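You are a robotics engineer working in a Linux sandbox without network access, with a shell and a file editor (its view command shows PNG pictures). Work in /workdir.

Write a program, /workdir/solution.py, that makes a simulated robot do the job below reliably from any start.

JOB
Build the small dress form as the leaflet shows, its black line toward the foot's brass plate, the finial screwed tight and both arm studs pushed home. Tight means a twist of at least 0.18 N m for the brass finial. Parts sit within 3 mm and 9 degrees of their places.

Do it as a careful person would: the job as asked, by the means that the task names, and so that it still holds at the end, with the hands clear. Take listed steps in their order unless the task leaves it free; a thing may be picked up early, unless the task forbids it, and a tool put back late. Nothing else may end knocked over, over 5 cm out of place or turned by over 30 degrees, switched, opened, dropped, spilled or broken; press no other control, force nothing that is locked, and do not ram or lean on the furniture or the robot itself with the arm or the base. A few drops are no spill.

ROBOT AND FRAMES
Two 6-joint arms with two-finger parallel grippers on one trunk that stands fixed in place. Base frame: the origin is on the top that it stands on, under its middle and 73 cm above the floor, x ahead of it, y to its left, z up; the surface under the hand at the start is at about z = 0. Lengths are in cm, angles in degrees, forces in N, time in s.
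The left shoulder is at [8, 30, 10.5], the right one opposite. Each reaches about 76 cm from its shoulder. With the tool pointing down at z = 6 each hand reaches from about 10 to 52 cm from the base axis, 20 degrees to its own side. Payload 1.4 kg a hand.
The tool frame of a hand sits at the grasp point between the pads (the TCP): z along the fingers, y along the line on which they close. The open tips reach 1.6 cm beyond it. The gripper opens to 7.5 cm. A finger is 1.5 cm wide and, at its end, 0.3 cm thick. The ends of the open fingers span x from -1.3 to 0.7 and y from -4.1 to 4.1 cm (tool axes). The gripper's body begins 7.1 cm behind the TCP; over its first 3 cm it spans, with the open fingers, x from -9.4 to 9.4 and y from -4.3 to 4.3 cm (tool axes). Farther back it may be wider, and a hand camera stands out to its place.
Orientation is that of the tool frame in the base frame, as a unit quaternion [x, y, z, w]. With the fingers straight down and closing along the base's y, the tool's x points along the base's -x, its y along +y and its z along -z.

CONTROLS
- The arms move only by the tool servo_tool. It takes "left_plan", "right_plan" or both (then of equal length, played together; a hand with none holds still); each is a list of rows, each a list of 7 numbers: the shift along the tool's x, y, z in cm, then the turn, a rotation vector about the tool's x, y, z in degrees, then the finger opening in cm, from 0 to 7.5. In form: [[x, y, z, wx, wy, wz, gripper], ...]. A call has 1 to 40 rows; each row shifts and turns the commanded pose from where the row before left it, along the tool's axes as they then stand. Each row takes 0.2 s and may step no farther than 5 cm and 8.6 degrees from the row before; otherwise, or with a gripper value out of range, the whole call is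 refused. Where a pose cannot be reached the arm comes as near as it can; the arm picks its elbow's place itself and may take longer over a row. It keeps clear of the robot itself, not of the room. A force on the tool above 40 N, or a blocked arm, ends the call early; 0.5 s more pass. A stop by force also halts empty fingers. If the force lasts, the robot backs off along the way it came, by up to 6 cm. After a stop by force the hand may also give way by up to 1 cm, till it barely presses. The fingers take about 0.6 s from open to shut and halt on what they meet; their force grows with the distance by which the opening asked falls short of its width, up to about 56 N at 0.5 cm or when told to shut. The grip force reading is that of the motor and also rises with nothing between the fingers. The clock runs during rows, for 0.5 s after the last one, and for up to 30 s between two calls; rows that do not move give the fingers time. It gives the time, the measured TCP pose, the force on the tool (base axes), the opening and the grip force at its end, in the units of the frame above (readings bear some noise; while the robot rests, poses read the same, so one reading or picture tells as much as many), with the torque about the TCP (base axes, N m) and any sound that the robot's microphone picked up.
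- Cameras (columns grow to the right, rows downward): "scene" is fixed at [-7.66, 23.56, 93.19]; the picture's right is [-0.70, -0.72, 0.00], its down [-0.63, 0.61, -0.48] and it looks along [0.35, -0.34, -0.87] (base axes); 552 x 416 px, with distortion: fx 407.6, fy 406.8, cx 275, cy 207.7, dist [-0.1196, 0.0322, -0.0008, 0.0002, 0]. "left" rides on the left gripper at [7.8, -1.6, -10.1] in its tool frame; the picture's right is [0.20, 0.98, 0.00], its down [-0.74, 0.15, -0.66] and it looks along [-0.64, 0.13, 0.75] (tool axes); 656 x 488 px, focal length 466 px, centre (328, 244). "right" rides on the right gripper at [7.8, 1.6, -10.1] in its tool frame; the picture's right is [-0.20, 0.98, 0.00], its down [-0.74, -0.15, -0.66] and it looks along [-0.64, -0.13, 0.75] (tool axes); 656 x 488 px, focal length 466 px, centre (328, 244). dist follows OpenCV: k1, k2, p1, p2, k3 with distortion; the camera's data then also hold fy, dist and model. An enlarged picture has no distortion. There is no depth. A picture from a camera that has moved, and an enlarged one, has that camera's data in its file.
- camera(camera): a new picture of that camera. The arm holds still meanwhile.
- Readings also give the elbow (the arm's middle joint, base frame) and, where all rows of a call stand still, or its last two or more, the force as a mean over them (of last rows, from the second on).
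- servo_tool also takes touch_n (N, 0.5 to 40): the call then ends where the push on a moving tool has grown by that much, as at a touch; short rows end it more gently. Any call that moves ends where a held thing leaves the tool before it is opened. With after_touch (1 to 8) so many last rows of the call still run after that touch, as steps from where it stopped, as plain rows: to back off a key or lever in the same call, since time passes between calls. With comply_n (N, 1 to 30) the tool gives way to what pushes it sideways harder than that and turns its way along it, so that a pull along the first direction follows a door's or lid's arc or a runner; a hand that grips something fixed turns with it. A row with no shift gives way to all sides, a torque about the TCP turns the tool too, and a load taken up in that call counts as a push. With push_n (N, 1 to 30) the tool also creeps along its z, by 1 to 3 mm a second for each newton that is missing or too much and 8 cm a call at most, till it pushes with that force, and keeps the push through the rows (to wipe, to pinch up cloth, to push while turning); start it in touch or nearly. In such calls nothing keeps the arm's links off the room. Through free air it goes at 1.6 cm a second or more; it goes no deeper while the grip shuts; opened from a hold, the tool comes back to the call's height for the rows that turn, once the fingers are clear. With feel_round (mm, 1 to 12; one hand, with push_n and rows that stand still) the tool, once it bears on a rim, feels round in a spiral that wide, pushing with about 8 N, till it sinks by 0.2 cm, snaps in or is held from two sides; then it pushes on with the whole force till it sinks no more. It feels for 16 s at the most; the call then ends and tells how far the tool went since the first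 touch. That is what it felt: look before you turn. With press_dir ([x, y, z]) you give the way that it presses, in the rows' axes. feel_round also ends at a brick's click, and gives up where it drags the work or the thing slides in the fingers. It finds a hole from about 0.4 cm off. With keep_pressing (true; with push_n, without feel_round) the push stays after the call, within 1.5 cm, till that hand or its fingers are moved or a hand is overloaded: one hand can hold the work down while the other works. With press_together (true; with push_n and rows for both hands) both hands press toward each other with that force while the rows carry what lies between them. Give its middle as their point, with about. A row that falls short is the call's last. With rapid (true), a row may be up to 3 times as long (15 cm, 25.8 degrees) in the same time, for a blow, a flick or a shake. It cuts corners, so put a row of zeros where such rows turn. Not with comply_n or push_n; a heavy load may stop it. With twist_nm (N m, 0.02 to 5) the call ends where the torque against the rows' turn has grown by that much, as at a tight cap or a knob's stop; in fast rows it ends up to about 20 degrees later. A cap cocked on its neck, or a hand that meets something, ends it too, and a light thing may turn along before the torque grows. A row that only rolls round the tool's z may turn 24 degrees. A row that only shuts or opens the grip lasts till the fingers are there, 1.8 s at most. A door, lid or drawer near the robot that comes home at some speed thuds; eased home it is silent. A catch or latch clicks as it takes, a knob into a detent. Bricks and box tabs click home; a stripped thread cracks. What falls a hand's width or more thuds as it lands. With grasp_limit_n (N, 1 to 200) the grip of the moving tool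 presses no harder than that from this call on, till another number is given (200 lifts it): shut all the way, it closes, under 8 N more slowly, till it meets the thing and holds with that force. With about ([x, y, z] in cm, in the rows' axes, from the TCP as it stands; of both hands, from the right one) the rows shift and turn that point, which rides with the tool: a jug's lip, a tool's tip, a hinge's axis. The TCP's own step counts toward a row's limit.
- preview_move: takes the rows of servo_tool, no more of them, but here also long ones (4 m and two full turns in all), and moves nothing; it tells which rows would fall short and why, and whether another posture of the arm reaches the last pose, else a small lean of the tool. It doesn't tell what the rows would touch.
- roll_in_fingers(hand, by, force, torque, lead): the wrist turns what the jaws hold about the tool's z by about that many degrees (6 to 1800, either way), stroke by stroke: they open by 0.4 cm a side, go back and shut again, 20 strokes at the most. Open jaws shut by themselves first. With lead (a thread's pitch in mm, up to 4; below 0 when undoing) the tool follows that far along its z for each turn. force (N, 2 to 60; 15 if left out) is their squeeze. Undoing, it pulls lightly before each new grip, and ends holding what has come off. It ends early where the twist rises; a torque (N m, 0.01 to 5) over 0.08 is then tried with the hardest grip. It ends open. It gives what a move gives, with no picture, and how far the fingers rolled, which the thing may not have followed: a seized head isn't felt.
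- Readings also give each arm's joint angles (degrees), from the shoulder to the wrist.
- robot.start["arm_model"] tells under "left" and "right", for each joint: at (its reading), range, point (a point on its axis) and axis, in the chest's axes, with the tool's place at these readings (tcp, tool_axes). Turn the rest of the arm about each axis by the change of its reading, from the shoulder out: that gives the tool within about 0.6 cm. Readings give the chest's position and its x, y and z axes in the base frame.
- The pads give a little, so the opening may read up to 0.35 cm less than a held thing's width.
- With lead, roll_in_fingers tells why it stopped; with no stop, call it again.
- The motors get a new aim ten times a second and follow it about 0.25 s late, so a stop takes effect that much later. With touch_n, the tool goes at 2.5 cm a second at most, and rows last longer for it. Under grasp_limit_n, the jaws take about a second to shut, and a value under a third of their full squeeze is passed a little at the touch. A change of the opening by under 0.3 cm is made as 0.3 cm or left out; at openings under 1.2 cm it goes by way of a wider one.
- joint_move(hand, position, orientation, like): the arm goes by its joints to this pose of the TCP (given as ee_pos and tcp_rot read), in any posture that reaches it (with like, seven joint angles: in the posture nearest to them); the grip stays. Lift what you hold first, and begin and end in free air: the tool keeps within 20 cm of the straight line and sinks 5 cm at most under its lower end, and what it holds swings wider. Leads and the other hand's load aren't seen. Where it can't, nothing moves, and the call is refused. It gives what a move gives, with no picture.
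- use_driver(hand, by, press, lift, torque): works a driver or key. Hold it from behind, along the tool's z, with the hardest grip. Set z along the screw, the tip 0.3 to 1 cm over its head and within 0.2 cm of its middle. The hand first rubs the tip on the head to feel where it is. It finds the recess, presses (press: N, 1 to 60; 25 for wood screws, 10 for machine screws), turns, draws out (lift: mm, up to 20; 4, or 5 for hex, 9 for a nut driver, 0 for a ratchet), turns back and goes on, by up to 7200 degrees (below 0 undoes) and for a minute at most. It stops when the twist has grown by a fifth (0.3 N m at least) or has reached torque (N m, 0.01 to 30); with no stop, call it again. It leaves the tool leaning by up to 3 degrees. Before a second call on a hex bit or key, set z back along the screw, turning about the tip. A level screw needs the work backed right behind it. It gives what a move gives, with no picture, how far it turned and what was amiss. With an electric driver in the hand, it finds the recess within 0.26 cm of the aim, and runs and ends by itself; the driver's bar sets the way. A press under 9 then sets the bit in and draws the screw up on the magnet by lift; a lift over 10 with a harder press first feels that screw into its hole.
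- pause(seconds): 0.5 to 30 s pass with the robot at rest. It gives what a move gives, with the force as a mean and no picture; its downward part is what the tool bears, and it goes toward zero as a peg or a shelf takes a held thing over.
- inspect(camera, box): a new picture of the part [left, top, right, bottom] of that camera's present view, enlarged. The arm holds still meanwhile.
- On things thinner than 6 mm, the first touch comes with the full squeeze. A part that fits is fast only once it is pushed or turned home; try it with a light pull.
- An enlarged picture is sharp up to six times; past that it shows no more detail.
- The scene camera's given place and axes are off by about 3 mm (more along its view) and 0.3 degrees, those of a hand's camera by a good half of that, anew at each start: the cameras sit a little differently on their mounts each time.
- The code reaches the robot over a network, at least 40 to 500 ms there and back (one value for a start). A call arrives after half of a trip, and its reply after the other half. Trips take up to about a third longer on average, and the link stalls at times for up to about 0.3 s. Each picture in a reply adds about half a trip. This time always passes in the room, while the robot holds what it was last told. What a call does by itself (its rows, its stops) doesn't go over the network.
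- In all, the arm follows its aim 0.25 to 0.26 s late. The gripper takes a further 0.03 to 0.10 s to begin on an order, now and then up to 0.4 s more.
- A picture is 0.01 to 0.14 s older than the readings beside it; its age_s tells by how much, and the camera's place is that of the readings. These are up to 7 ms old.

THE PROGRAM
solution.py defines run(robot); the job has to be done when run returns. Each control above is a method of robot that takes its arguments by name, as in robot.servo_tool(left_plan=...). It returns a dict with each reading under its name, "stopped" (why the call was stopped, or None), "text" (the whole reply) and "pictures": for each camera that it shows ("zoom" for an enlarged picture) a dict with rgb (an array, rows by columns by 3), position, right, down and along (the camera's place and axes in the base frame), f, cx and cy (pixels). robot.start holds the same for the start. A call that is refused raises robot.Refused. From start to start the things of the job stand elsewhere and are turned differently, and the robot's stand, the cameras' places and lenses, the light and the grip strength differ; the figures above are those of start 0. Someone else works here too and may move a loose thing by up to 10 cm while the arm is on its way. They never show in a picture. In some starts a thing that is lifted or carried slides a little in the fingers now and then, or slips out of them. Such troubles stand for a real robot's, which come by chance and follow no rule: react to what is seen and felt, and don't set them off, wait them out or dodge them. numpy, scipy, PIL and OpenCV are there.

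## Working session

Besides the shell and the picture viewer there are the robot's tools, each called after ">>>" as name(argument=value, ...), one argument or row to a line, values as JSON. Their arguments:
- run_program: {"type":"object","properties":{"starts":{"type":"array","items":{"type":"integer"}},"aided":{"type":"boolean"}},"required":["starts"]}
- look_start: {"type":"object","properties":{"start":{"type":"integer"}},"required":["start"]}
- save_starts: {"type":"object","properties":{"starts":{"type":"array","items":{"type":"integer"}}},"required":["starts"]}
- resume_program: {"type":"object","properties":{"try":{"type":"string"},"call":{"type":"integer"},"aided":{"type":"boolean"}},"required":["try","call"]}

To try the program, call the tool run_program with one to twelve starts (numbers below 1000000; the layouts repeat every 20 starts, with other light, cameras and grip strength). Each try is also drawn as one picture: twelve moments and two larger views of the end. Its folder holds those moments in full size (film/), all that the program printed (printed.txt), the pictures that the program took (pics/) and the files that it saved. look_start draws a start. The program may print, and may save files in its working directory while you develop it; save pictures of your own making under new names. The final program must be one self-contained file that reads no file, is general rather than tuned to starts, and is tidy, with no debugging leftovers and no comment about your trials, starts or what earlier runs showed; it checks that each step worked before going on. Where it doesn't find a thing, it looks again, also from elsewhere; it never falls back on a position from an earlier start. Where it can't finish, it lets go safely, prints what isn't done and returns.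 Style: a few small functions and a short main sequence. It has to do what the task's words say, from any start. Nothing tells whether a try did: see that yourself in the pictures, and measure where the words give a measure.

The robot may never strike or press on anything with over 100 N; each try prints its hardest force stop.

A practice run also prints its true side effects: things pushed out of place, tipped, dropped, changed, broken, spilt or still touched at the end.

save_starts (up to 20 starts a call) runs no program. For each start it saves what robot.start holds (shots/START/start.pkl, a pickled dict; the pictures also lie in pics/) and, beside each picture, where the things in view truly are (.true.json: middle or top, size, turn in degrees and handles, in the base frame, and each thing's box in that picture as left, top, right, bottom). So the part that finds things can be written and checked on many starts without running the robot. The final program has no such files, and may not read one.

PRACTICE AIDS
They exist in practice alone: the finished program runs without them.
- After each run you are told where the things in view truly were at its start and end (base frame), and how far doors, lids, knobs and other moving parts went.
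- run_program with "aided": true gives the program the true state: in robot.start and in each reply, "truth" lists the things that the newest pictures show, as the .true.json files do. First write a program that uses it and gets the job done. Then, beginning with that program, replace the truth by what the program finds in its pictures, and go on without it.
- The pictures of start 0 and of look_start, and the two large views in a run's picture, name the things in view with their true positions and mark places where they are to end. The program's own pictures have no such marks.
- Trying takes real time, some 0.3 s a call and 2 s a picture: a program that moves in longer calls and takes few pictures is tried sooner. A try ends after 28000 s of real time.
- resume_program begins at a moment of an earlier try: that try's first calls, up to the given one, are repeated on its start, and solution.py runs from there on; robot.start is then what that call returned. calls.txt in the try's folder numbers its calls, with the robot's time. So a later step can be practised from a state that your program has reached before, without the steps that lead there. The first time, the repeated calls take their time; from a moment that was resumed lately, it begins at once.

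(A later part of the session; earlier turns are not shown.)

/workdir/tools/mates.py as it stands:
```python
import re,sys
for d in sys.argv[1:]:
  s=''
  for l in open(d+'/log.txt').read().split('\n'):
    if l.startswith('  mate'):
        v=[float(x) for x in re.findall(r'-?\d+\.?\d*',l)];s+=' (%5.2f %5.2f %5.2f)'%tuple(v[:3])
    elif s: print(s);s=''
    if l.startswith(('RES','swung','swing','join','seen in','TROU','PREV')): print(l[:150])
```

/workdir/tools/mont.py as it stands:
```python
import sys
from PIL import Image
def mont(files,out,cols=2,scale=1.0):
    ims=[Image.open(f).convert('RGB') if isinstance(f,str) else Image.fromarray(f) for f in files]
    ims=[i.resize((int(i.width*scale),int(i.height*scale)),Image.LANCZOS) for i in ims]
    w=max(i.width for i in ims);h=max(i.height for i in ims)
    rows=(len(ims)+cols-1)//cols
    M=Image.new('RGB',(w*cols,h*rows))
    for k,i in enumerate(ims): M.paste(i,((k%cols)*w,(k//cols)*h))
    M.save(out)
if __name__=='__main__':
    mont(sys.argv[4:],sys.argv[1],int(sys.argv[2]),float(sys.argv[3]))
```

>>> resume_program(
  try="054_start191",
  call=206,
)

```text
start 191: the program crashed; ended at 484 s after 98 calls; force stops 0; side effects: fm column is still touched; picture: runs/061_start191/film.png
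truly, at the start (base frame, cm): black foot middle [36.5, 17.0, 1.7], turned -89.0 degrees; column middle [47.1, -5.1, 13.5], turned -98.0 degrees; turned stem middle [26.7, -25.4, 1.9], turned -101.0 degrees; hem plate middle [22.4, 17.3, 0.4], turned 108.0 degrees; hip section middle [49.2, 52.7, 1.8], turned -162.0 degrees; waist section middle [48.0, -21.8, 1.6], turned 171.0 degrees; rib section middle [19.9, 35.6, 1.0], turned 61.0 degrees; bust section middle [33.9, 40.2, 1.3], turned -23.0 degrees; shoulder section middle [46.1, 41.7, 1.7], turned 97.0 degrees; neck section middle [23.5, -13.2, 0.9], turned 89.0 degrees; neck plate middle [25.9, -3.4, 0.4], turned -57.0 degrees; arm stud middle [40.6, -2.2, 4.0], turned 82.0 degrees; arm stud middle [40.1, -5.9, 4.0], turned 82.0 degrees; brass finial middle [23.7, 6.9, 1.4], turned -129.0 degrees; dress form leaflet middle [62.6, 19.4, 13.3], turned -90.0 degrees; parts holder middle [44.1, -4.6, 2.5], turned -98.0 degrees
truly, at the end (base frame, cm): black foot middle [17.3, -4.4, 1.7], turned -108.0 degrees; column middle [13.7, -5.4, 15.8], turned -105.0 degrees; turned stem middle [26.7, -25.4, 1.9], turned -101.0 degrees; hem plate middle [22.4, 17.3, 0.4], turned 108.0 degrees; hip section middle [49.2, 52.7, 1.8], turned -162.0 degrees; waist section middle [48.0, -21.8, 1.6], turned 171.0 degrees; rib section middle [19.9, 35.6, 1.0], turned 61.0 degrees; bust section middle [33.9, 40.2, 1.3], turned -23.0 degrees; shoulder section middle [46.1, 41.7, 1.7], turned 97.0 degrees; neck section middle [23.5, -13.2, 0.9], turned 89.0 degrees; neck plate middle [34.4, -19.9, 0.4], turned 79.0 degrees; arm stud middle [41.3, -1.6, 4.0], turned 137.0 degrees; arm stud middle [40.7, -5.3, 4.0], turned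 13.0 degrees; brass finial middle [23.7, 6.9, 1.4], turned -129.0 degrees; parts holder middle [44.8, -4.1, 2.5], turned -100.0 degrees
RES [-1, 1] False 5.94
swing back 11.80
RES [-1, -1] False 0.00
swing back 11.55
RES [-1, 1] True 0.00
Traceback (most recent call last):
  File "solution.py", line 2857, in run
    z=mate(arm, found, 1, side)
  File "solution.py", line 1945, in mate
    arm.go(*legs)
    ~~~~~~^^^^^^^
  File "solution.py", line 745, in go
    self.play(self.course(legs))
    ~~~~~~~~~^^^^^^^^^^^^^^^^^^^
  File "solution.py", line 715, in play
    raise OutOfReach(f"the {self.hand} arm cannot go that way")
<run_path>.OutOfReach: the right arm cannot go that way
```

>>> resume_program(
  try="054_start190",
  call=288,
)

```text
start 190: the program crashed; ended at 946 s after 334 calls; force stops 0; side effects: fm column is still touched; picture: runs/062_start190/film.png
truly, at the start (base frame, cm): black foot middle [44.3, 10.8, 1.7], turned -153.0 degrees; column middle [29.0, -5.0, 13.5], turned -135.0 degrees; turned stem middle [8.6, 4.7, 1.9], turned -72.0 degrees; hem plate middle [33.1, 23.3, 0.4], turned 47.0 degrees; hip section middle [42.4, 33.3, 1.8], turned -53.0 degrees; waist section middle [17.8, -11.5, 1.6], turned 42.0 degrees; rib section middle [24.8, 13.7, 1.0], turned -18.0 degrees; bust section middle [30.1, 51.4, 1.3], turned -95.0 degrees; shoulder section middle [60.3, 21.2, 1.7], turned -22.0 degrees; neck section middle [39.0, -2.6, 0.9], turned 108.0 degrees; neck plate middle [16.3, 1.2, 0.4], turned -1.0 degrees; arm stud middle [25.5, 1.2, 4.0], turned 45.0 degrees; arm stud middle [22.9, -1.5, 4.0], turned 45.0 degrees; brass finial middle [31.7, -21.3, 1.4], turned -42.0 degrees; parts holder middle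 [26.9, -2.8, 2.5], turned -135.0 degrees; dress form leaflet middle [58.9, -3.6, 13.3], turned -136.0 degrees
truly, at the end (base frame, cm): black foot middle [31.9, 12.1, 1.7], turned 121.0 degrees; column middle [29.2, 14.3, 13.0], turned -82.0 degrees; turned stem middle [8.6, 4.7, 1.9], turned -72.0 degrees; hem plate middle [28.9, 38.8, 0.4], turned 84.0 degrees; hip section middle [42.4, 33.3, 1.8], turned -53.0 degrees; waist section middle [17.8, -11.5, 1.6], turned 42.0 degrees; rib section middle [31.7, 29.5, 1.0], turned 98.0 degrees; bust section middle [30.1, 51.4, 1.3], turned -95.0 degrees; shoulder section middle [60.3, 21.2, 1.7], turned -22.0 degrees; neck section middle [39.0, -2.6, 0.9], turned 108.0 degrees; neck plate middle [16.3, 1.2, 0.4], turned -1.0 degrees; arm stud middle [26.0, 1.6, 4.0], turned 89.0 degrees; arm stud middle [23.3, -1.1, 4.0], turned 78.0 degrees; brass finial middle [31.7, -21.3, 1.4], turned -42.0 degrees; parts holder middle [27.3, -2.5, 2.5], turned -137.0 degrees; dress form leaflet middle [58.9, -3.6, 13.3], turned -136.0 degrees
RES [1, 1] True -0.14
RES [-1, 1] False -0.16
RES [-1, -1] False -0.33
RES [1, 1] True -0.39
swing back 20.84
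TROUBLE 1 458 703.60 the column is not where it was < set_column join line_up both_views triangulate
TROUBLE 2 481 739.80 the column is not where it was < set_column join line_up both_views triangulate
TROUBLE 3 504 770.60 the column is not where it was < set_column join line_up both_views triangulate
TROUBLE 4 527 805.50 the column is not where it was < set_column join line_up both_views triangulate
TROUBLE 5 550 837.80 the column is not where it was < set_column join line_up both_views triangulate
TROUBLE 6 573 871.50 the column is not where it was < set_column join line_up both_views triangulate
TROUBLE 7 596 906.40 the column is not where it was < set_column join line_up both_views triangulate
TROUBLE 8 619 939.40 the column is not where it was < set_column join line_up both_views triangulate
Traceback (most recent call last):
  File "solution.py", line 2861, in run
    persist(cell,set_column);persist(cell,thread,'stem');persist(cell,thread,'hem plate');withdraw(cell)
    ~~~~~~~^^^^^^^^^^^^^^^^^
  File "solution.py", line 2705, in persist
    raise Trouble(str(trouble))
<run_path>.Trouble: the column is not where it was
```

```bash
cd /workdir; python3 tools/mates.py runs/061_start191; echo; python3 tools/mates.py runs/062_start190 | head -40; grep -n "tri\|VAR" runs/062_start190/log.txt | head -60 | cut -c1-90
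```

```text
 ( 0.65 -0.62 -0.06) (-0.46  0.32 -0.11) (-0.45  0.37 -0.13) (-0.85  0.17 -0.28)
swung column 6 True 0.45 [0.34]
RES [-1, 1] False 5.94
 ( 0.53  0.26 -0.02) (-0.31 -0.38  0.02) (-0.46 -0.31  0.01) (-0.65 -0.27 -0.38)
swung column 6 True 0.49 [0.41]
swing back 11.80
RES [-1, -1] False 0.00
swung column 9 True 0.48 [0.34]
 ( 0.61 -0.51 -0.11) (-0.26  0.01 -0.18) (-0.27  0.51 -0.49) (-0.12  0.37 -1.40)
swung column 3 True 0.46 [0.44]
swing back 11.55
RES [-1, 1] True 0.00
swung column -3 True 0.49 [0.45]
 (-0.21  0.45 -0.41) ( 0.22 -0.27 -0.24)
PREVIEW right hand would fall short: row 5, 6 (row 5: the arm would meet the robot's body; short by 0.4 cm and 2.0 degrees; no clear postu

 (-0.51 -0.37  0.01) ( 0.11  0.06 -0.47) ( 0.12  0.01 -0.48) (-0.09 -0.04 -1.88)
RES [1, 1] True -0.14
 ( 0.24 -0.44 -0.07) ( 0.04 -0.45 -0.08) (-0.02 -0.20 -0.15) ( 0.26 -0.09 -0.19)
RES [-1, 1] False -0.16
 ( 0.35  0.30 -0.05) (-0.79 -0.77  0.01) (-0.74 -0.73  0.02) (-0.53 -0.65 -0.14)
RES [-1, -1] False -0.33
 (-0.42 -0.32 -0.02) ( 0.16  0.13 -0.50) ( 0.18  0.10 -0.54) ( 0.01  0.04 -1.72)
RES [1, 1] True -0.39
join right column
 ( 3.32 -0.42  3.32) ( 5.01 -0.04  2.68) ( 5.72 -0.01  2.25) ( 5.11 -0.44  3.24)
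swung column 3 True 0.28 [0.27]
swung column 21 True 0.42 [0.28]
 ( 0.58 -2.26  1.41) ( 1.89 -2.39  1.44) ( 2.56 -2.29  1.30) ( 2.43 -1.84  1.57)
swung column -3 True 0.27 [0.27]
swing back 20.84
swung column -15 True 0.22 [0.16]
TROUBLE 1 458 703.60 the column is not where it was < set_column join line_up both_views triangulate
join right column
TROUBLE 2 481 739.80 the column is not where it was < set_column join line_up both_views triangulate
join right column
swung column -6 True 0.17 [0.16]
TROUBLE 3 504 770.60 the column is not where it was < set_column join line_up both_views triangulate
join right column
swung column -3 True 0.16 [0.15]
TROUBLE 4 527 805.50 the column is not where it was < set_column join line_up both_views triangulate
join right column
swung column -6 True 0.17 [0.16]
TROUBLE 5 550 837.80 the column is not where it was < set_column join line_up both_views triangulate
join right column
TROUBLE 6 573 871.50 the column is not where it was < set_column join line_up both_views triangulate
join right column
swung column -3 True 0.18 [0.17]
TROUBLE 7 596 906.40 the column is not where it was < set_column join line_up both_views triangulate
join right column
swung column -6 True 0.16 [0.14]
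TROUBLE 8 619 939.40 the column is not where it was < set_column join line_up both_views triangulate
2:  tri 1 column 0.75 0.24 [-0.01  0.11 -0.05  0.14  0.45  0.26]
3:  tri 2 column 0.54 0.25 [ 0.37 -0.48 -0.33 -0.88  1.1  -0.86]
4:  tri 3 column 0.55 0.25 [ 0.01 -0.31 -0.3  -1.24  1.29 -0.73]
5:  tri 4 foot 0.00 0.00 [0. 0. 0. 0. 0. 0.]
6:  tri 5 foot 0.58 0.94 [-0.43  0.11  0.19 -0.23  1.65  0.11]
7:  tri 6 foot 0.69 0.32 [-0.14  0.47  0.58  0.23  0.32 -0.36]
8:VAR [1, 1]
16:  tri 7 column 0.70 0.25 [ 0.11 -0.05 -0.02  0.13 -0.14 -0.38]
17:  tri 8 column 0.54 0.33 [-0.04 -0.14 -0.18 -0.44  1.3  -0.62]
18:  tri 9 column 0.54 0.33 [-0.   -0.12 -0.16 -0.43  1.31 -0.57]
19:  tri 10 foot 0.00 0.00 [0. 0. 0. 0. 0. 0.]
20:  tri 11 foot 0.60 0.87 [-0.08 -0.25  0.15 -0.12  1.61  0.37]
21:  tri 12 foot 0.69 0.32 [-0.14  0.47  0.58  0.23  0.32 -0.36]
22:VAR [-1, 1]
31:  tri 13 column 0.76 0.22 [-0.03 -0.01 -0.14  0.29  0.34 -0.36]
32:  tri 14 column 0.49 0.33 [ 0.23 -0.22 -0.17 -0.53  1.14 -0.68]
33:  tri 15 column 0.49 0.33 [ 0.   -0.14 -0.16 -0.61  1.14 -0.68]
34:  tri 16 foot 0.00 0.00 [0. 0. 0. 0. 0. 0.]
35:  tri 17 foot 0.59 0.92 [-0.34 -0.17  0.15 -0.08  1.54  0.45]
36:  tri 18 foot 0.69 0.32 [-0.14  0.47  0.58  0.23  0.32 -0.36]
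37:VAR [-1, -1]
47:  tri 19 column 0.77 0.22 [-0.07  0.08  0.01  0.18  0.04  0.21]
48:  tri 20 column 0.50 0.31 [ 0.27 -0.36 -0.31 -0.83  1.24 -1.08]
49:  tri 21 column 0.51 0.31 [ 0.01 -0.25 -0.27 -1.08  1.19 -1.16]
50:  tri 22 foot 0.00 0.00 [0. 0. 0. 0. 0. 0.]
51:  tri 23 foot 0.58 0.91 [-0.35 -0.07  0.19 -0.18  1.66  0.42]
52:  tri 24 foot 0.69 0.32 [-0.14  0.47  0.58  0.23  0.32 -0.36]
53:VAR [1, 1]
65:  tri 25 column 0.58 0.18 [ 0.4  -0.72 -0.34 -0.12  0.52 -3.54]
66:  tri 26 column 0.32 0.32 [-0.5  -0.55  0.47 -0.28 -0.81  0.96]
67:  tri 27 column 0.33 0.33 [ 0.07  0.2   0.22 -0.31 -0.77  1.12]
68:  tri 28 foot 0.00 0.00 [0. 0. 0. 0. 0. 0.]
69:  tri 29 foot 0.71 0.27 [-0.4   0.42  0.54  0.18  0.33  0.4 ]
80:  tri 30 column 0.42 0.17 [ 0.51  1.16 -0.3  -0.13  0.49 -2.13]
81:  tri 31 column 0.39 0.38 [ 0.54  1.45 -0.95 -0.6  -0.72  1.64]
82:  tri 32 column 0.39 0.35 [ 0.07  0.11  0.08 -0.21 -1.15  1.84]
83:  tri 33 foot 0.00 0.00 [0. 0. 0. 0. 0. 0.]
84:  tri 34 foot 0.71 0.27 [-0.4   0.42  0.54  0.18  0.33  0.4 ]
96:  tri 35 column 0.12 0.20 [-0.96 -0.11  1.06 -0.02 -0.04 -0.18]
97:TROUBLE 1 458 703.60 the column is not where it was < set_column join line_up both_view
100:  tri 36 column 0.25 0.27 [-1.95  0.03  0.42 -0.84  0.95  0.14]
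101:TROUBLE 2 481 739.80 the column is not where it was < set_column join line_up both_vie
105:  tri 37 column 0.24 0.19 [-1.29 -1.13  0.35 -0.57  0.92 -0.09]
106:TROUBLE 3 504 770.60 the column is not where it was < set_column join line_up both_vie
110:  tri 38 column 0.19 0.26 [-1.36 -0.92  0.77 -0.43  0.79  0.14]
111:TROUBLE 4 527 805.50 the column is not where it was < set_column join line_up both_vie
115:  tri 39 column 0.17 0.25 [-1.36 -0.88  0.86 -0.35  0.69  0.03]
116:TROUBLE 5 550 837.80 the column is not where it was < set_column join line_up both_vie
119:  tri 40 column 0.20 0.27 [-1.44 -0.88  0.98 -0.44  0.93  0.36]
120:TROUBLE 6 573 871.50 the column is not where it was < set_column join line_up both_vie
124:  tri 41 column 0.20 0.26 [-1.36 -0.95  0.79 -0.5   0.92  0.18]
125:TROUBLE 7 596 906.40 the column is not where it was < set_column join line_up both_vie
129:  tri 42 column 0.20 0.23 [-1.27 -1.06  0.43 -0.37  0.5   0.07]
130:TROUBLE 8 619 939.40 the column is not where it was < set_column join line_up both_vie
```

```bash
cd /workdir && sed -n 54,96p runs/062_start190/log.txt | cut -c1-170; python3 tools/mont.py v/a.png 3 0.95 runs/062_start190/f019.jpg runs/062_start190/f021.jpg runs/062_start190/f029.jpg runs/062_start190/f025.jpg runs/062_start190/f027.jpg runs/062_start190/f032.jpg
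```

```text
   settle 1.16 2.62
   settle 0.24 0.51
   settle 0.21 0.14
   settle 0.09 0.23
  mate [-0.42 -0.32 -0.02] [-9.57  9.12 -0.24]
  mate [ 0.16  0.13 -0.5 ] [-9.68  9.17 -0.43]
  mate [ 0.18  0.1  -0.54] [-9.81  8.95 -1.36]
  mate [ 0.01  0.04 -1.72] [-0.19  0.43 -0.34]
RES [1, 1] True -0.39
vantage left foot 3.61 [ 20.26  12.12 120.07  76.45  57.15 -85.56]
join right column
  tri 25 column 0.58 0.18 [ 0.4  -0.72 -0.34 -0.12  0.52 -3.54]
  tri 26 column 0.32 0.32 [-0.5  -0.55  0.47 -0.28 -0.81  0.96]
  tri 27 column 0.33 0.33 [ 0.07  0.2   0.22 -0.31 -0.77  1.12]
  tri 28 foot 0.00 0.00 [0. 0. 0. 0. 0. 0.]
  tri 29 foot 0.71 0.27 [-0.4   0.42  0.54  0.18  0.33  0.4 ]
   settle 3.97 4.83
   settle 3.83 6.20
   settle 3.96 8.92
   settle 3.77 9.94
  mate [ 3.32 -0.42  3.32] [-13.97   0.39   4.37]
  mate [ 5.01 -0.04  2.68] [-15.22  -0.87   6.01]
  mate [ 5.72 -0.01  2.25] [-15.74  -1.06   6.51]
  mate [ 5.11 -0.44  3.24] [ -6.67 -12.29   6.96]
swung column 3 True 0.28 [0.27]
swung column 21 True 0.42 [0.28]
  tri 30 column 0.42 0.17 [ 0.51  1.16 -0.3  -0.13  0.49 -2.13]
  tri 31 column 0.39 0.38 [ 0.54  1.45 -0.95 -0.6  -0.72  1.64]
  tri 32 column 0.39 0.35 [ 0.07  0.11  0.08 -0.21 -1.15  1.84]
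  tri 33 foot 0.00 0.00 [0. 0. 0. 0. 0. 0.]
  tri 34 foot 0.71 0.27 [-0.4   0.42  0.54  0.18  0.33  0.4 ]
   settle 2.09 9.90
   settle 2.21 6.99
   settle 2.19 7.18
   settle 2.13 7.25
  mate [ 0.58 -2.26  1.41] [3.04 5.6  0.49]
  mate [ 1.89 -2.39  1.44] [3.35 5.14 1.21]
  mate [ 2.56 -2.29  1.3 ] [2.84 4.78 1.82]
  mate [ 2.43 -1.84  1.57] [-9.47 -3.94  3.09]
swung column -3 True 0.27 [0.27]
swing back 20.84
swung column -15 True 0.22 [0.16]
  tri 35 column 0.12 0.20 [-0.96 -0.11  1.06 -0.02 -0.04 -0.18]
```

View /workdir/v/a.png

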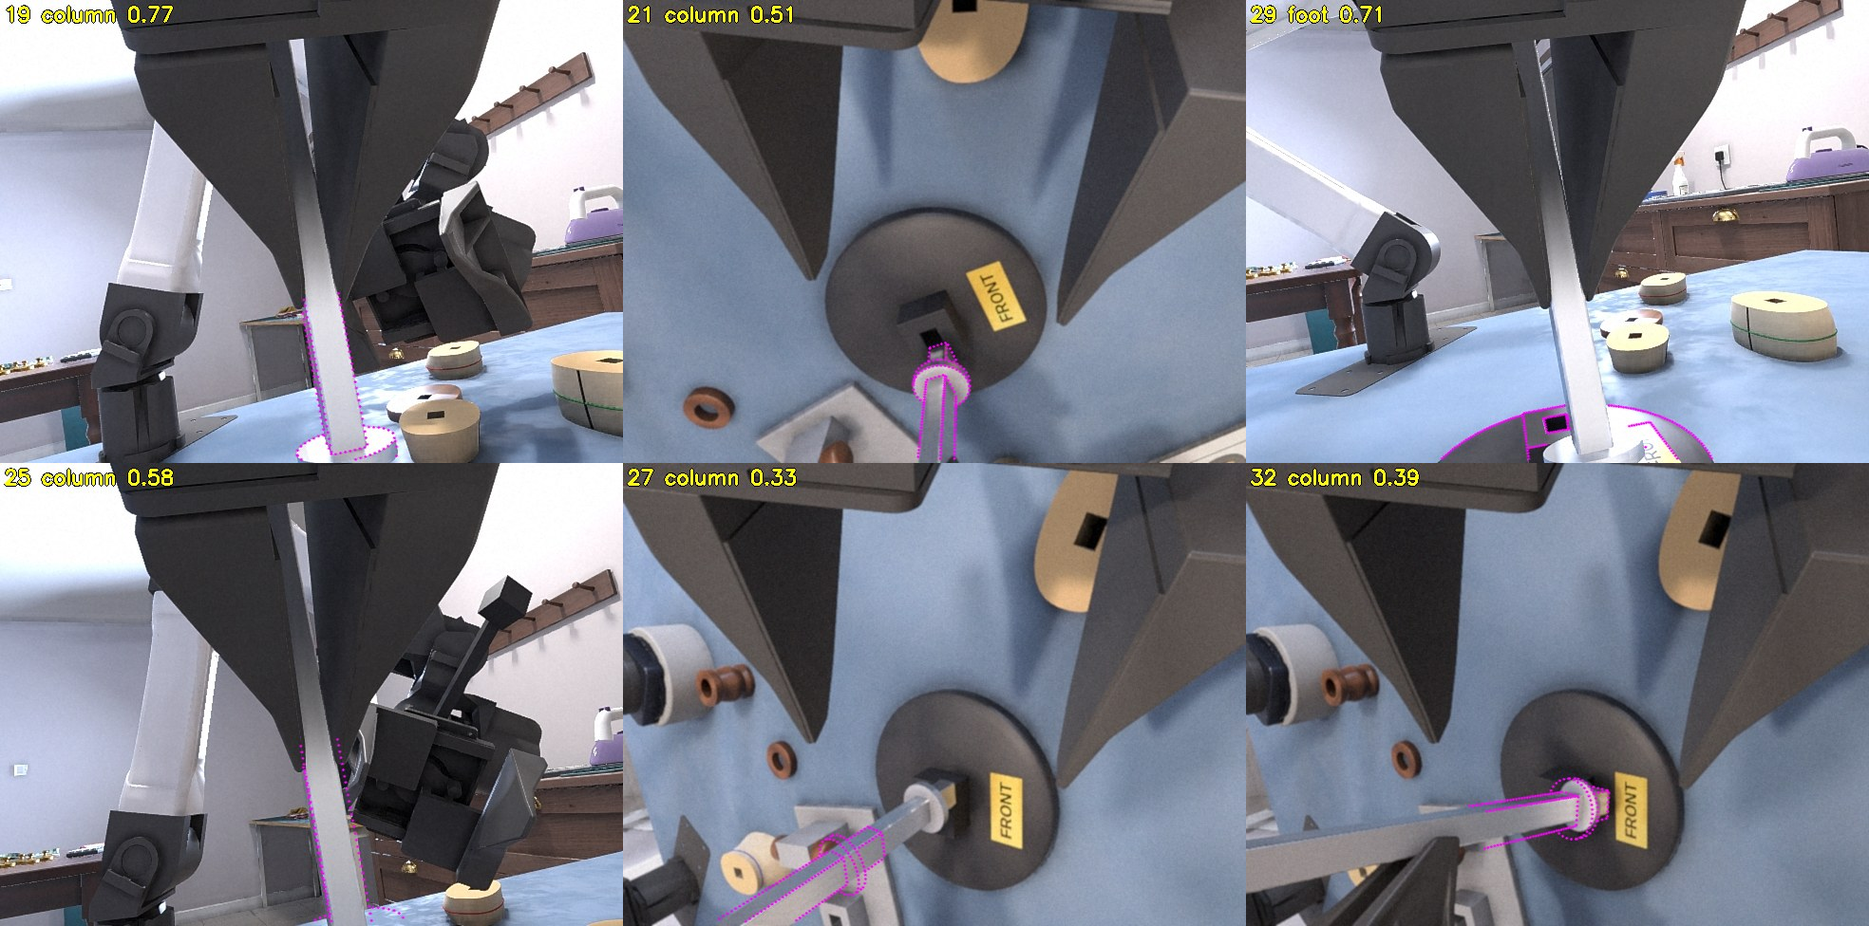

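```bash
cd /workdir && awk '/CK took column/,/TROUBLE 2/' runs/054_start185/log.txt | cut -c1-170 | head -30; ls runs/054_start185 | tr '\n' ' ' | cut -c1-600; sed -n 184,200p runs/054_start185/calls.txt; ls runs/054_start185/pics 2>/dev/null | tr '\n' ' ' | cut -c1-100
```

```text
CK took column 184 342.00
join left column [[-1, 1], [-1, -1], [1, 1], [1, -1]] 47.02
vantage right foot 3.62 [ 68.25 -54.61 147.26  34.9    7.14  74.73]
  tri 10 column 0.66 0.30 [-0.12 -0.01 -0.1  -0.14  0.17 -0.06]
  tri 11 column 0.41 0.32 [ 0.54  0.63 -0.12  0.01 -0.96  0.06]
  tri 12 column 0.43 0.32 [ 0.47  0.25 -0.27  0.34 -0.89  0.22]
  tri 13 foot 0.00 0.00 [0. 0. 0. 0. 0. 0.]
  tri 14 foot 0.70 0.82 [-0.18 -0.57 -0.11 -0.09  1.35 -0.09]
  tri 15 foot 0.70 0.30 [ 0.11 -0.31 -0.11  0.05  1.07 -0.1 ]
   settle 1.59 3.36
   ! left 368.80 ['stopped in row 8 (left hand): the held thing left the tool; the commanded pose is now the measured one']
TROUBLE 1 204 369.50 left arm: stopped in row 8 (left hand): the held thing left the tool; the commanded pose is now the measured one < set_column join mate settle play
  blob [32.8 -4. ] 1.28 [('hem plate', 0, 0.0), ('hip', 0, 0.0), ('waist', 0, 0.0)]
  blob [ 13.6 -34.8] 1.28 [('rib', 0, 0.08), ('hem plate', 0, 0.0), ('hip', 0, 0.0)]
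  blob [54.  14.8] 2.53 [('waist', 0, 0.18), ('foot', 0, 0.0), ('holder', 0, 0.0)]
  blob [32.4 -4.4] 2.02 [('hem plate', 0, 0.0), ('hip', 0, 0.0), ('waist', 0, 0.0)]
  blob [61.6 25.6] 0.63 [('neck plate', 0, 0.06), ('stem', 0, 0.0), ('neck', 0, 0.0)]
hand search left 21 15 ['column']
  blob [52.8  0. ] 2.11 [('neck', 0, 0.35), ('shoulder', 0, 0.23), ('hem plate', 0, 0.17)]
  blob [32.8 -4. ] 1.92 [('hem plate', 0, 0.0), ('hip', 0, 0.0), ('waist', 0, 0.0)]
  blob [ 52.  -11.6] 1.86 [('hem plate', 0, 0.0), ('hip', 0, 0.0), ('waist', 0, 0.0)]
  blob [ 39.6 -25.6] 1.75 [('waist', 0, 0.74), ('bust', 0, 0.39), ('hip', 1, 0.36)]
  blob [ 16.  -59.6] 1.28 [('neck plate', 0, 0.2), ('hip', 0, 0.1), ('rib', 0, 0.03)]
  blob [ 15.2 -56. ] 1.24 [('neck plate', 0, 0.2), ('hip', 0, 0.1), ('rib', 0, 0.04)]
  blob [ 16.8 -62.8] 1.17 [('neck plate', 0, 0.2), ('rib', 0, 0.03), ('bust', 0, 0.02)]
  blob [ 38.  -36.4] 1.04 [('finial', 0, 0.39), ('neck', 0, 0.16), ('hem plate', 0, 0.0)]
  blob [ 18.4 -71.6] 0.77 [('stem', 0, 0.0), ('neck', 0, 0.0), ('neck plate', 0, 0.0)]
hand search left 6 4 ['column']
  blob [54.4 14.8] 1.95 [('hem plate', 0, 0.12), ('hip', 0, 0.0), ('waist', 0, 0.0)]
  blob [ 4.8 44. ] 1.82 [('rib', 0, 0.08), ('shoulder', 0, 0.07), ('bust', 0, 0.04)]
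calls.txt ck_01.pkl ck_02.pkl ck_took_column.pkl f001.jpg f002.jpg f003.jpg f004.jpg f005.jpg f006.jpg f007.jpg f008.jpg f009.jpg f010.jpg f011.jpg f012.jpg f013.jpg f014.jpg f015.jpg f016.jpg film film.png log.txt pics printed.txt solution.py t1left.pkl t1left.png t1right.pkl t1right.png t1scene.pkl t1scene.png t2left.pkl t2left.png t2right.pkl t2right.png t2scene.pkl t2scene.png t3left.pkl t3left.png t3right.pkl t3right.png t3scene.pkl t3scene.png t4left.pkl t4left.png t4right.pkl t4right.png t4scene.pkl t4scene.png 
184 342.0 s servo_tool
185 342.1 s camera
186 343.0 s preview_move
187 347.5 s servo_tool
188 347.7 s preview_move
189 351.1 s servo_tool
190 351.3 s camera
191 351.6 s preview_move
192 353.4 s servo_tool
193 353.9 s preview_move
194 358.8 s servo_tool
195 358.9 s preview_move
196 360.6 s servo_tool
197 360.7 s camera
198 360.9 s camera
199 362.4 s preview_move
200 363.7 s servo_tool
000_left.json 000_left.png 000_right.json 000_right.png 000_scene.json 000_scene.png 001_scene.json 
```

```bash
cd /workdir && cat src/see.py; grep -n "RACKED =\|SEATS =" -A3 src/shapes.py
```

```text
# ---------------------------------------------------------------- seeing

FAINT = 0.015
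Fit = namedtuple("Fit", "pose score seen")


class View:
    """A picture, its camera's pose and what stands in its way."""

    def __init__(self, picture, blocked=None):
        axes = Rotation.from_matrix(np.c_[picture["right"], picture["down"], picture["along"]]).as_matrix()
        self.camera = pose(picture["position"], axes)
        self.rgb, self.blocked = picture["rgb"], blocked
        self.f, self.centre = picture["f"], np.array([picture["cx"], picture["cy"]]) - 0.5
        self.bend = picture.get("dist", (0, 0))

    @property
    def eye(self):
        return self.camera[:3, 3]

    def project(self, points):
        local = (points - self.eye) @ self.camera[:3, :3]
        flat = local[..., :2] / np.maximum(local[..., 2:], 0.1)
        square = np.minimum((flat**2).sum(-1, keepdims=True), 1.5)
        return self.centre + self.f * flat * (1 + self.bend[0] * square + self.bend[1] * square**2)

    def on_level(self, pixels, z):
        rays = np.c_[(pixels - self.centre) / self.f, np.ones(len(pixels))] @ self.camera[:3, :3].T
        return self.eye + rays * (z - self.eye[2]) / np.minimum(rays[:, 2:], -1e-3)

    def scale(self, point):
        """Pixels per cm at a point."""
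        return self.f / max((point - self.eye) @ self.camera[:3, 2], 1)

    def frames(self, points, margin=3):
        pixels = self.project(points)
        return ((pixels > margin) & (pixels < np.array(self.rgb.shape[1::-1]) - 1 - margin)).all(-1)

    def shows(self, points, skip=()):
        seen = self.frames(points)
        if seen.any():
            seen[seen] = sample(self.rgb, self.project(points[seen])).any(1)
        if self.blocked and seen.any():
            seen[seen] = ~self.blocked(self.eye, points[seen], skip)
        return seen


def sample(image, pixels):
    pixels = np.asarray(pixels, "f4")
    found = cv2.remap(image, pixels.reshape(len(pixels), -1, 2), None, cv2.INTER_LINEAR, borderMode=cv2.BORDER_CONSTANT)
    return found.reshape(pixels.shape[:-1] + image.shape[2:])


class Edges:
    """Colour gradients of a view round some points, at about a given number of pixels per cm."""

    def __init__(self, view, points, reach, detail):
        native = view.scale(points.mean(0))
        pixels, size = view.project(points), np.array(view.rgb.shape[1::-1])
        self.corner = np.clip(pixels.min(0) - reach * native, 0, size - 40).astype(int)
        far = np.clip(pixels.max(0) + reach * native, self.corner + 40, size).astype(int)
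        self.view, self.zoom, self.scale = view, min(detail / native, 1.0), min(detail, native)
        patch = view.rgb[self.corner[1]:far[1], self.corner[0]:far[0]].astype("f4")
        patch = cv2.GaussianBlur(cv2.resize(patch, None, fx=self.zoom, fy=self.zoom, interpolation=cv2.INTER_AREA), (0, 0), 1)
        level = cv2.GaussianBlur(patch.mean(2), (0, 0), 4)[..., None] + 30
        patch = patch @ np.array([[0.33, 1, -0.7], [0.33, 0, 1.4], [0.33, -1, -0.7]], "f4")
        self.dx, self.dy = (cv2.Sobel(patch, -1, k, 1 - k) / 8 / level for k in (1, 0))

    def project(self, points):
        return (self.view.project(points) - self.corner + 0.5) * self.zoom - 0.5

    def normals(self, points, along):
        step = self.project(points + 0.01 * along) - self.project(points)
        return step[:, ::-1] * [1, -1] / (np.linalg.norm(step, axis=1, keepdims=True) + 1e-12)

    @staticmethod
    def across(dx, dy, nx, ny):
        """The part of the gradient that runs clearly along a normal."""
        return np.maximum(np.linalg.norm(dx * nx + dy * ny, axis=-1) - np.linalg.norm(dx * ny - dy * nx, axis=-1), 0)

    @cached_property
    def by_direction(self):
        maps = [self.across(self.dx, self.dy, np.cos(a), np.sin(a)).astype("f4") for a in np.arange(12) * np.pi / 12]
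        maps = [m / (m + FAINT) for m in maps]
        return np.array([m - 0.7 * cv2.blur(m, (11, 11)) for m in maps])

    def slide(self, points, along, reach):
        """The shift in the picture that lays an outline best on the edges, with its score."""
        r = int(reach * self.scale) + 1
        maps = np.pad(self.by_direction, ((0, 0), (r, r), (r, r)))
        normals = self.normals(points, along)
        directions = np.round(np.arctan2(normals[:, 1], normals[:, 0]) * 12 / np.pi).astype(int) % 12
        pixels = np.clip(self.project(points).round(), 0, np.array(self.dx.shape[1::-1]) - 1).astype(int)
        score = sum(maps[k, y:y + 2 * r + 1, x:x + 2 * r + 1] for k, (x, y) in zip(directions, pixels)) / len(points)
        shifts = np.mgrid[-r:r + 1, -r:r + 1][::-1].reshape(2, -1).T
        score = score.ravel() * (1 - 0.1 * (shifts**2).sum(1) / r**2)
        return score.max(), shifts[score.argmax()]

    def nearest(self, pixels, normals, width):
        """For each outline point, how far along its normal the likeliest edge lies (cm) and how clear that is."""
        steps = np.arange(-int(4 * width * self.scale) - 4, int(4 * width * self.scale) + 5) / 2
        at = pixels[:, None] + steps[:, None] * normals[:, None]
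        slope = self.across(sample(self.dx, at), sample(self.dy, at), *normals.T[..., None, None])
        before, here, after = slope[:, :-2], slope[:, 1:-1], slope[:, 2:]
        offset = (steps[1:-1] + 0.25 * (after - before) / np.maximum(2 * here - before - after, 1e-9)) / self.scale
        clear = here / (here + FAINT) * (here > np.maximum(before, after)) * np.exp(-0.5 * (offset / width)**2)
        best = np.arange(len(pixels)), clear.argmax(1)
        return offset[best].clip(-1, 1), clear[best]


def nudge(place, pivot, step):
    """A pose shifted by step[:3] and turned by step[3:] about a point."""
    return pose(pivot + step[:3], turn(step[3:])) @ pose(-pivot) @ place


def visible_outline(view, mesh, place, skip, density=1.0):
    points, along = mesh.outline(apply(inv(place), view.eye)[0], int(density * mesh.count))
    points, along = apply(place, points), along @ place[:3, :3].T
    seen = view.shows(points, skip)
    return points[seen], along[seen], seen.sum() / max(len(seen), 1)


def search(view, mesh, guesses, reach, spread, skip=(), pivot=None, detail=12):
    """Slide each guessed pose over the picture; returns (score, pose) for each, best first."""
    outlines = [(guess, *visible_outline(view, mesh, guess, skip, 0.6)[:2]) for guess in guesses]
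    outlines = [outline for outline in outlines if len(outline[1]) >= 15]
    if not outlines:
        return []
    edges, found = Edges(view, np.vstack([outline[1] for outline in outlines]), reach + 0.5, detail), []
    for guess, points, along in outlines:
        score, shift = edges.slide(points, along, reach)
        middle = points.mean(0)
        about = middle if pivot is None else pivot
        moved = [apply(nudge(np.eye(4), about, step), middle)[0] for step in 0.01 * np.diag(spread)]
        moves = (edges.project(np.array(moved)) - edges.project(middle)).T / 0.01
        found.append((score, nudge(guess, about, np.linalg.pinv(moves) @ shift * spread)))
    return sorted(found, key=lambda item: -item[0])


def refine(views, mesh, guess, spread, skip=()):
    """Pull a pose onto the pictures' edges; spread is how far off it may be (cm and degrees, base axes)."""
    spread, state, pivot, place = np.array(spread, float), np.zeros(6), None, guess
    for detail, widths in ((12, (0.25, 0.2, 0.15, 0.1)), (30, (0.1, 0.07, 0.05)), (45, (0.04, 0.04, 0.04))):
        sights = []
        for view in views:
            points, along, seen = visible_outline(view, mesh, place, skip)
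            if len(points) >= 15:
                edges = Edges(view, points, 1, detail)
                sights.append((edges, apply(inv(place), points), edges.normals(points, along), seen))
                pivot = points.mean(0) if pivot is None else pivot
        if not sights:
            return Fit(guess, 0.0, 0.0)
        for width in widths:
            places = np.array([nudge(guess, pivot, s * spread) for s in state + 0.01 * np.eye(7, 6, -1)])
            stiffness, pull, scores = np.eye(6), -state, []
            for edges, local, normals, _ in sights:
                pixels = edges.project(apply(places, local))
                moves = ((pixels[1:] - pixels[0]) * normals).sum(-1).T / 0.01 / edges.scale
                offset, clear = edges.nearest(pixels[0], normals, max(width, 0.7 / edges.scale))
                weighed = moves.T * clear**2 * 60 / len(clear) / width**2
                stiffness, pull = stiffness + weighed @ moves, pull + weighed @ offset
                scores.append(clear)
            state = state + np.linalg.solve(stiffness, pull)
        place = nudge(guess, pivot, state * spread)
    return Fit(place, np.concatenate(scores).mean(), max(sight[3] for sight in sights))


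def fit(views, mesh, guesses, reach, spread, skip=(), **how):
    starts = search(views[0], mesh, guesses, reach, spread, skip, **how)
    fits = [refine(views, mesh, start, spread, skip) for score, start in starts[:3] if score > 0.75 * starts[0][0]]
    return max(fits, key=lambda found: found.score, default=Fit(guesses[0], 0.0, 0.0))
93:RACKED = {"column": pose([0, 3, 0.85]), "stud 1": sideways(0, 0.45, -3.8, 4.05, 3),
94-          "stud 2": sideways(180, 0.45, -3.8, 4.05, 3)}
95:SEATS = {"column": 1.4, "stem": 3.8, "hem plate": 7.6, "hip": 8.4, "waist": 12.0, "rib": 15.2, "bust": 17.2,
96-         "shoulder": 19.8, "neck": 23.2, "neck plate": 24.9, "finial": 25.7}
97-HOLE = turned([(0, 0.4), (0.01, 0.4)])
98-SHAPES = {
```

```bash
cd /workdir && sed -n 1,159p src/shapes.py | grep -n "class Mesh" -A48 | head -70; grep -n '"column"' -A2 src/shapes.py; grep -n "def joined" -A14 src/shapes.py; cat tools/cal.py | head -40
```

```text
47:class Mesh:
48-    """Triangles, and the edges that can show in a picture with the normals of the faces beside them."""
49-
50-    def __init__(self, solids):
51-        self.count = min(200 + 200 * len(solids), 1500)
52-        triangles, edges = [], []
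53-        for a in solids:
54-            b, d = np.roll(a, -1, 1), np.roll(a, -1, 0)
55-            c = np.roll(b, -1, 0)
56-            normal = np.cross(c - a, d - b)
57-            normal /= np.linalg.norm(normal, axis=-1, keepdims=True) + 1e-12
58-            triangles += [np.stack(corners, 2).reshape(-1, 3, 3) for corners in ((a, b, c), (a, c, d))]
59-            edges += [np.stack([a, end, normal, np.roll(normal, 1, k)], 2).reshape(-1, 4, 3)
60-                      for k, end in enumerate((b, d))]
61-        self.triangles, self.edges = np.concatenate(triangles), np.concatenate(edges)
62-        self.sharp = (self.edges[:, 2] * self.edges[:, 3]).sum(1) < 0.8
63-
64-    def hides(self, eye, points):
65-        corners = self.triangles - eye
66-        sides = np.cross(np.roll(corners, -1, 1), corners)
67-        volume = (sides[:, 0] * corners[:, 2]).sum(1)
68-        weights = (sides[volume > 1e-6] / volume[volume > 1e-6, None, None]).astype("f4")
69-        rays = (points - eye).astype("f4")
70-        a, b, c = (weights[:, k] @ rays.T for k in range(3))
71-        return ((a > 0) & (b > 0) & (c > 0) & (a + b + c > 1 + 0.2 / np.linalg.norm(rays, axis=1))).any(0)
72-
73-    def outline(self, eye, count):
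74-        """Points on the edges that are seen from the eye, and the edges' directions."""
75-        start, end = self.edges[:, 0], self.edges[:, 1]
76-        facing = (self.edges[:, 2:] @ (eye - start)[..., None])[..., 0] > 0
77-        shown = np.where(self.sharp, facing.any(1), facing[:, 0] != facing[:, 1])
78-        start, along = start[shown], (end - start)[shown]
79-        length = np.linalg.norm(np.cross(along, start - eye), axis=1) / ((start + along / 2 - eye)**2).sum(1)
80-        total = np.r_[0, np.cumsum(length)]
81-        at = np.interp((np.arange(count) + 0.5) / count * total[-1], total, np.arange(len(total)))
82-        points, along = start[at.astype(int)] + (at % 1)[:, None] * along[at.astype(int)], along[at.astype(int)]
83-        seen = ~self.hides(eye, points)
84-        return points[seen], along[seen]
85-
86-
87-def sideways(heading, out, y, z, droop=0):
88-    return pose([0, y, 0], rot(2, heading)) @ pose([out, 0, z], rot(1, 90 + droop))
89-
90-
91-# Where things sit: the stud holes in the shoulder, the parts in the holder and the parts on the foot.
92-STUD_HOLES = [sideways(heading, 4, 0, 1.28) for heading in (0, 180)]
93-RACKED = {"column": pose([0, 3, 0.85]), "stud 1": sideways(0, 0.45, -3.8, 4.05, 3),
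94-          "stud 2": sideways(180, 0.45, -3.8, 4.05, 3)}
95-SEATS = {"column": 1.4, "stem": 3.8, "hem plate": 7.6, "hip": 8.4, "waist": 12.0, "rib": 15.2, "bust": 17.2,
93:RACKED = {"column": pose([0, 3, 0.85]), "stud 1": sideways(0, 0.45, -3.8, 4.05, 3),
94-          "stud 2": sideways(180, 0.45, -3.8, 4.05, 3)}
95:SEATS = {"column": 1.4, "stem": 3.8, "hem plate": 7.6, "hip": 8.4, "waist": 12.0, "rib": 15.2, "bust": 17.2,
96-         "shoulder": 19.8, "neck": 23.2, "neck plate": 24.9, "finial": 25.7}
97-HOLE = turned([(0, 0.4), (0.01, 0.4)])
--
102:    "column": [box(0, 0, 0.7, 0.5, 0, 2), turned([(2, 1.4), (2.4, 1.4)]), box(0, 0, 0.7, 0.5, 2.4, 24),
103-               turned([(24, 0.3), (25.1, 0.3), (25.3, 0.17)])],
104-    "stem": [turned([(0, 1.65), (0.58, 1.65), (0.83, 1.4), (1.5, 1.67), (1.9, 1.67), (3, 1.34), (3.27, 1.65),
134:def joined(places):
135-    """One mesh for several things; slices that are stacked make one solid, as their seams do not show."""
136-    solids = [apply(place, part) for name, place in places.items() for part in SHAPES[name][name in LINED:]]
137-    body = [apply(places[name], SHAPES[name][0]) for name in LINED if name in places]
138-    if body:
139-        solids.append(np.vstack([*(rings[:-3] for rings in body[:-1]), body[-1][:-1], body[0][-1:]]))
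140-    return Mesh(solids)
141-
142-
143-def near_sight_lines(eye, points, middles, radii):
144-    """For each ball and point, whether the ball meets the line from the eye to the point."""
145-    length = np.linalg.norm(points - eye, axis=1)
146-    along = (middles - eye) @ (points - eye).T / length
147-    spare = np.square(radii) - ((middles - eye)**2).sum(1)
148-    return (along - along.clip(0, length))**2 - along**2 < spare[:, None]
exec(open('/workdir/tools/off.py').read())
def dev_log(*a,**k): pass
def pic(f):
    j=json.load(open(f[:-4]+'.json'));j['rgb']=np.array(Image.open(f).convert('RGB'));return j
def calviews(s,h,run='045'):
    d=f'/workdir/runs/{run}_start{s}'
    if os.path.exists(d+'/ck_01.pkl'):
        st=pickle.load(open(d+'/ck_01.pkl','rb'));P=st['cell']['places'];last=st['calls']
    else:
        L=layout(s%20);P={'leaflet':L['leaflet']};best={};last=10**6
        for l in open(d+'/log.txt'):
            if l.startswith('mount'): break
            m=re.match(r'seen (.*) (0\.\d+) \[(.*)\]',l)
            if m and float(m[2])>best.get(m[1],0): best[m[1]]=float(m[2]);P[m[1]]=upright([*map(float,m[3].split())],heading_of(L[m[1]]))
        P.update({n:P['holder']@a for n,a in RACKED.items()})
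    G=pickle.load(open('/workdir/runs/045_start47/ck_01.pkl','rb'))['arms'][h=='right']['given_mount']
    rep={}
    for k in('left','right'):
        T=forward(k,np.array([25 if k=='left' else -25,-50,120,10,0,0.]));rep.update({k+'_ee_pos':T[:3,3],k+'_tcp_rot':Rotation.from_matrix(T[:3,:3]).as_quat(),k+'_grip_width':7.5})
    F=[f for f in sorted(glob.glob(f'{d}/pics/*_{h}.png'),key=lambda f:int(os.path.basename(f).split('_')[0])) if 0<int(os.path.basename(f).split('_')[0])<last]
    ds=[pic(f) for f in F[:15]];v=View(ds[0]);v.reply=rep;c=offcell(v);a=getattr(c,h);c.places.update(P);V=[];a.mount=a.given_mount=G
    for p in ds:
        T=View(p).camera@inv(G);a.reply=dict(rep,**{h+'_ee_pos':T[:3,3],h+'_tcp_rot':Rotation.from_matrix(T[:3,:3]).as_quat()})
        c.robot.camera=lambda camera:dict(pictures={h:p});V.append(a.look())
    V=[v for v in V if v.camera[2,2]<-.25]
    calibrate_mount(a,V[:2])
    return c,a,V
def ckviews(s,ck,lo,hi,run='045',width=4.5):
    """hand views of a run between two call numbers, with the state of a checkpoint"""
    d=f'/workdir/runs/{run}_start{s}';st=pickle.load(open(f'{d}/ck_{ck}.pkl','rb'));rep={}
    for k in('left','right'):
        T=forward(k,np.array([100 if k=='left' else -100,-50,120,10,0,0.]));rep.update({k+'_ee_pos':T[:3,3],k+'_tcp_rot':Rotation.from_matrix(T[:3,:3]).as_quat(),k+'_grip_width':width})
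    lo=st['calls'] if lo is None else lo
    for f in sorted(glob.glob(f'{d}/pics/*t.png'),key=lambda f:int(os.path.basename(f).split('_')[0])):
        n,h=os.path.basename(f)[:-4].split('_')
        if lo<=int(n)<=hi:
            p=pic(f);v=View(p);v.reply=rep;c=offcell(v);c.places.update(st['cell']['places'])
            for a,dd in zip(c.arms,st['arms']): a.__dict__.update(dd);a.held=None
            a=getattr(c,h);T=v.camera@inv(a.given_mount);a.reply=dict(rep,**{h+'_ee_pos':T[:3,3],h+'_tcp_rot':Rotation.from_matrix(T[:3,:3]).as_quat()})
            c.robot.camera=lambda camera:dict(pictures={h:p});yield int(n),c,a,a.look()
```

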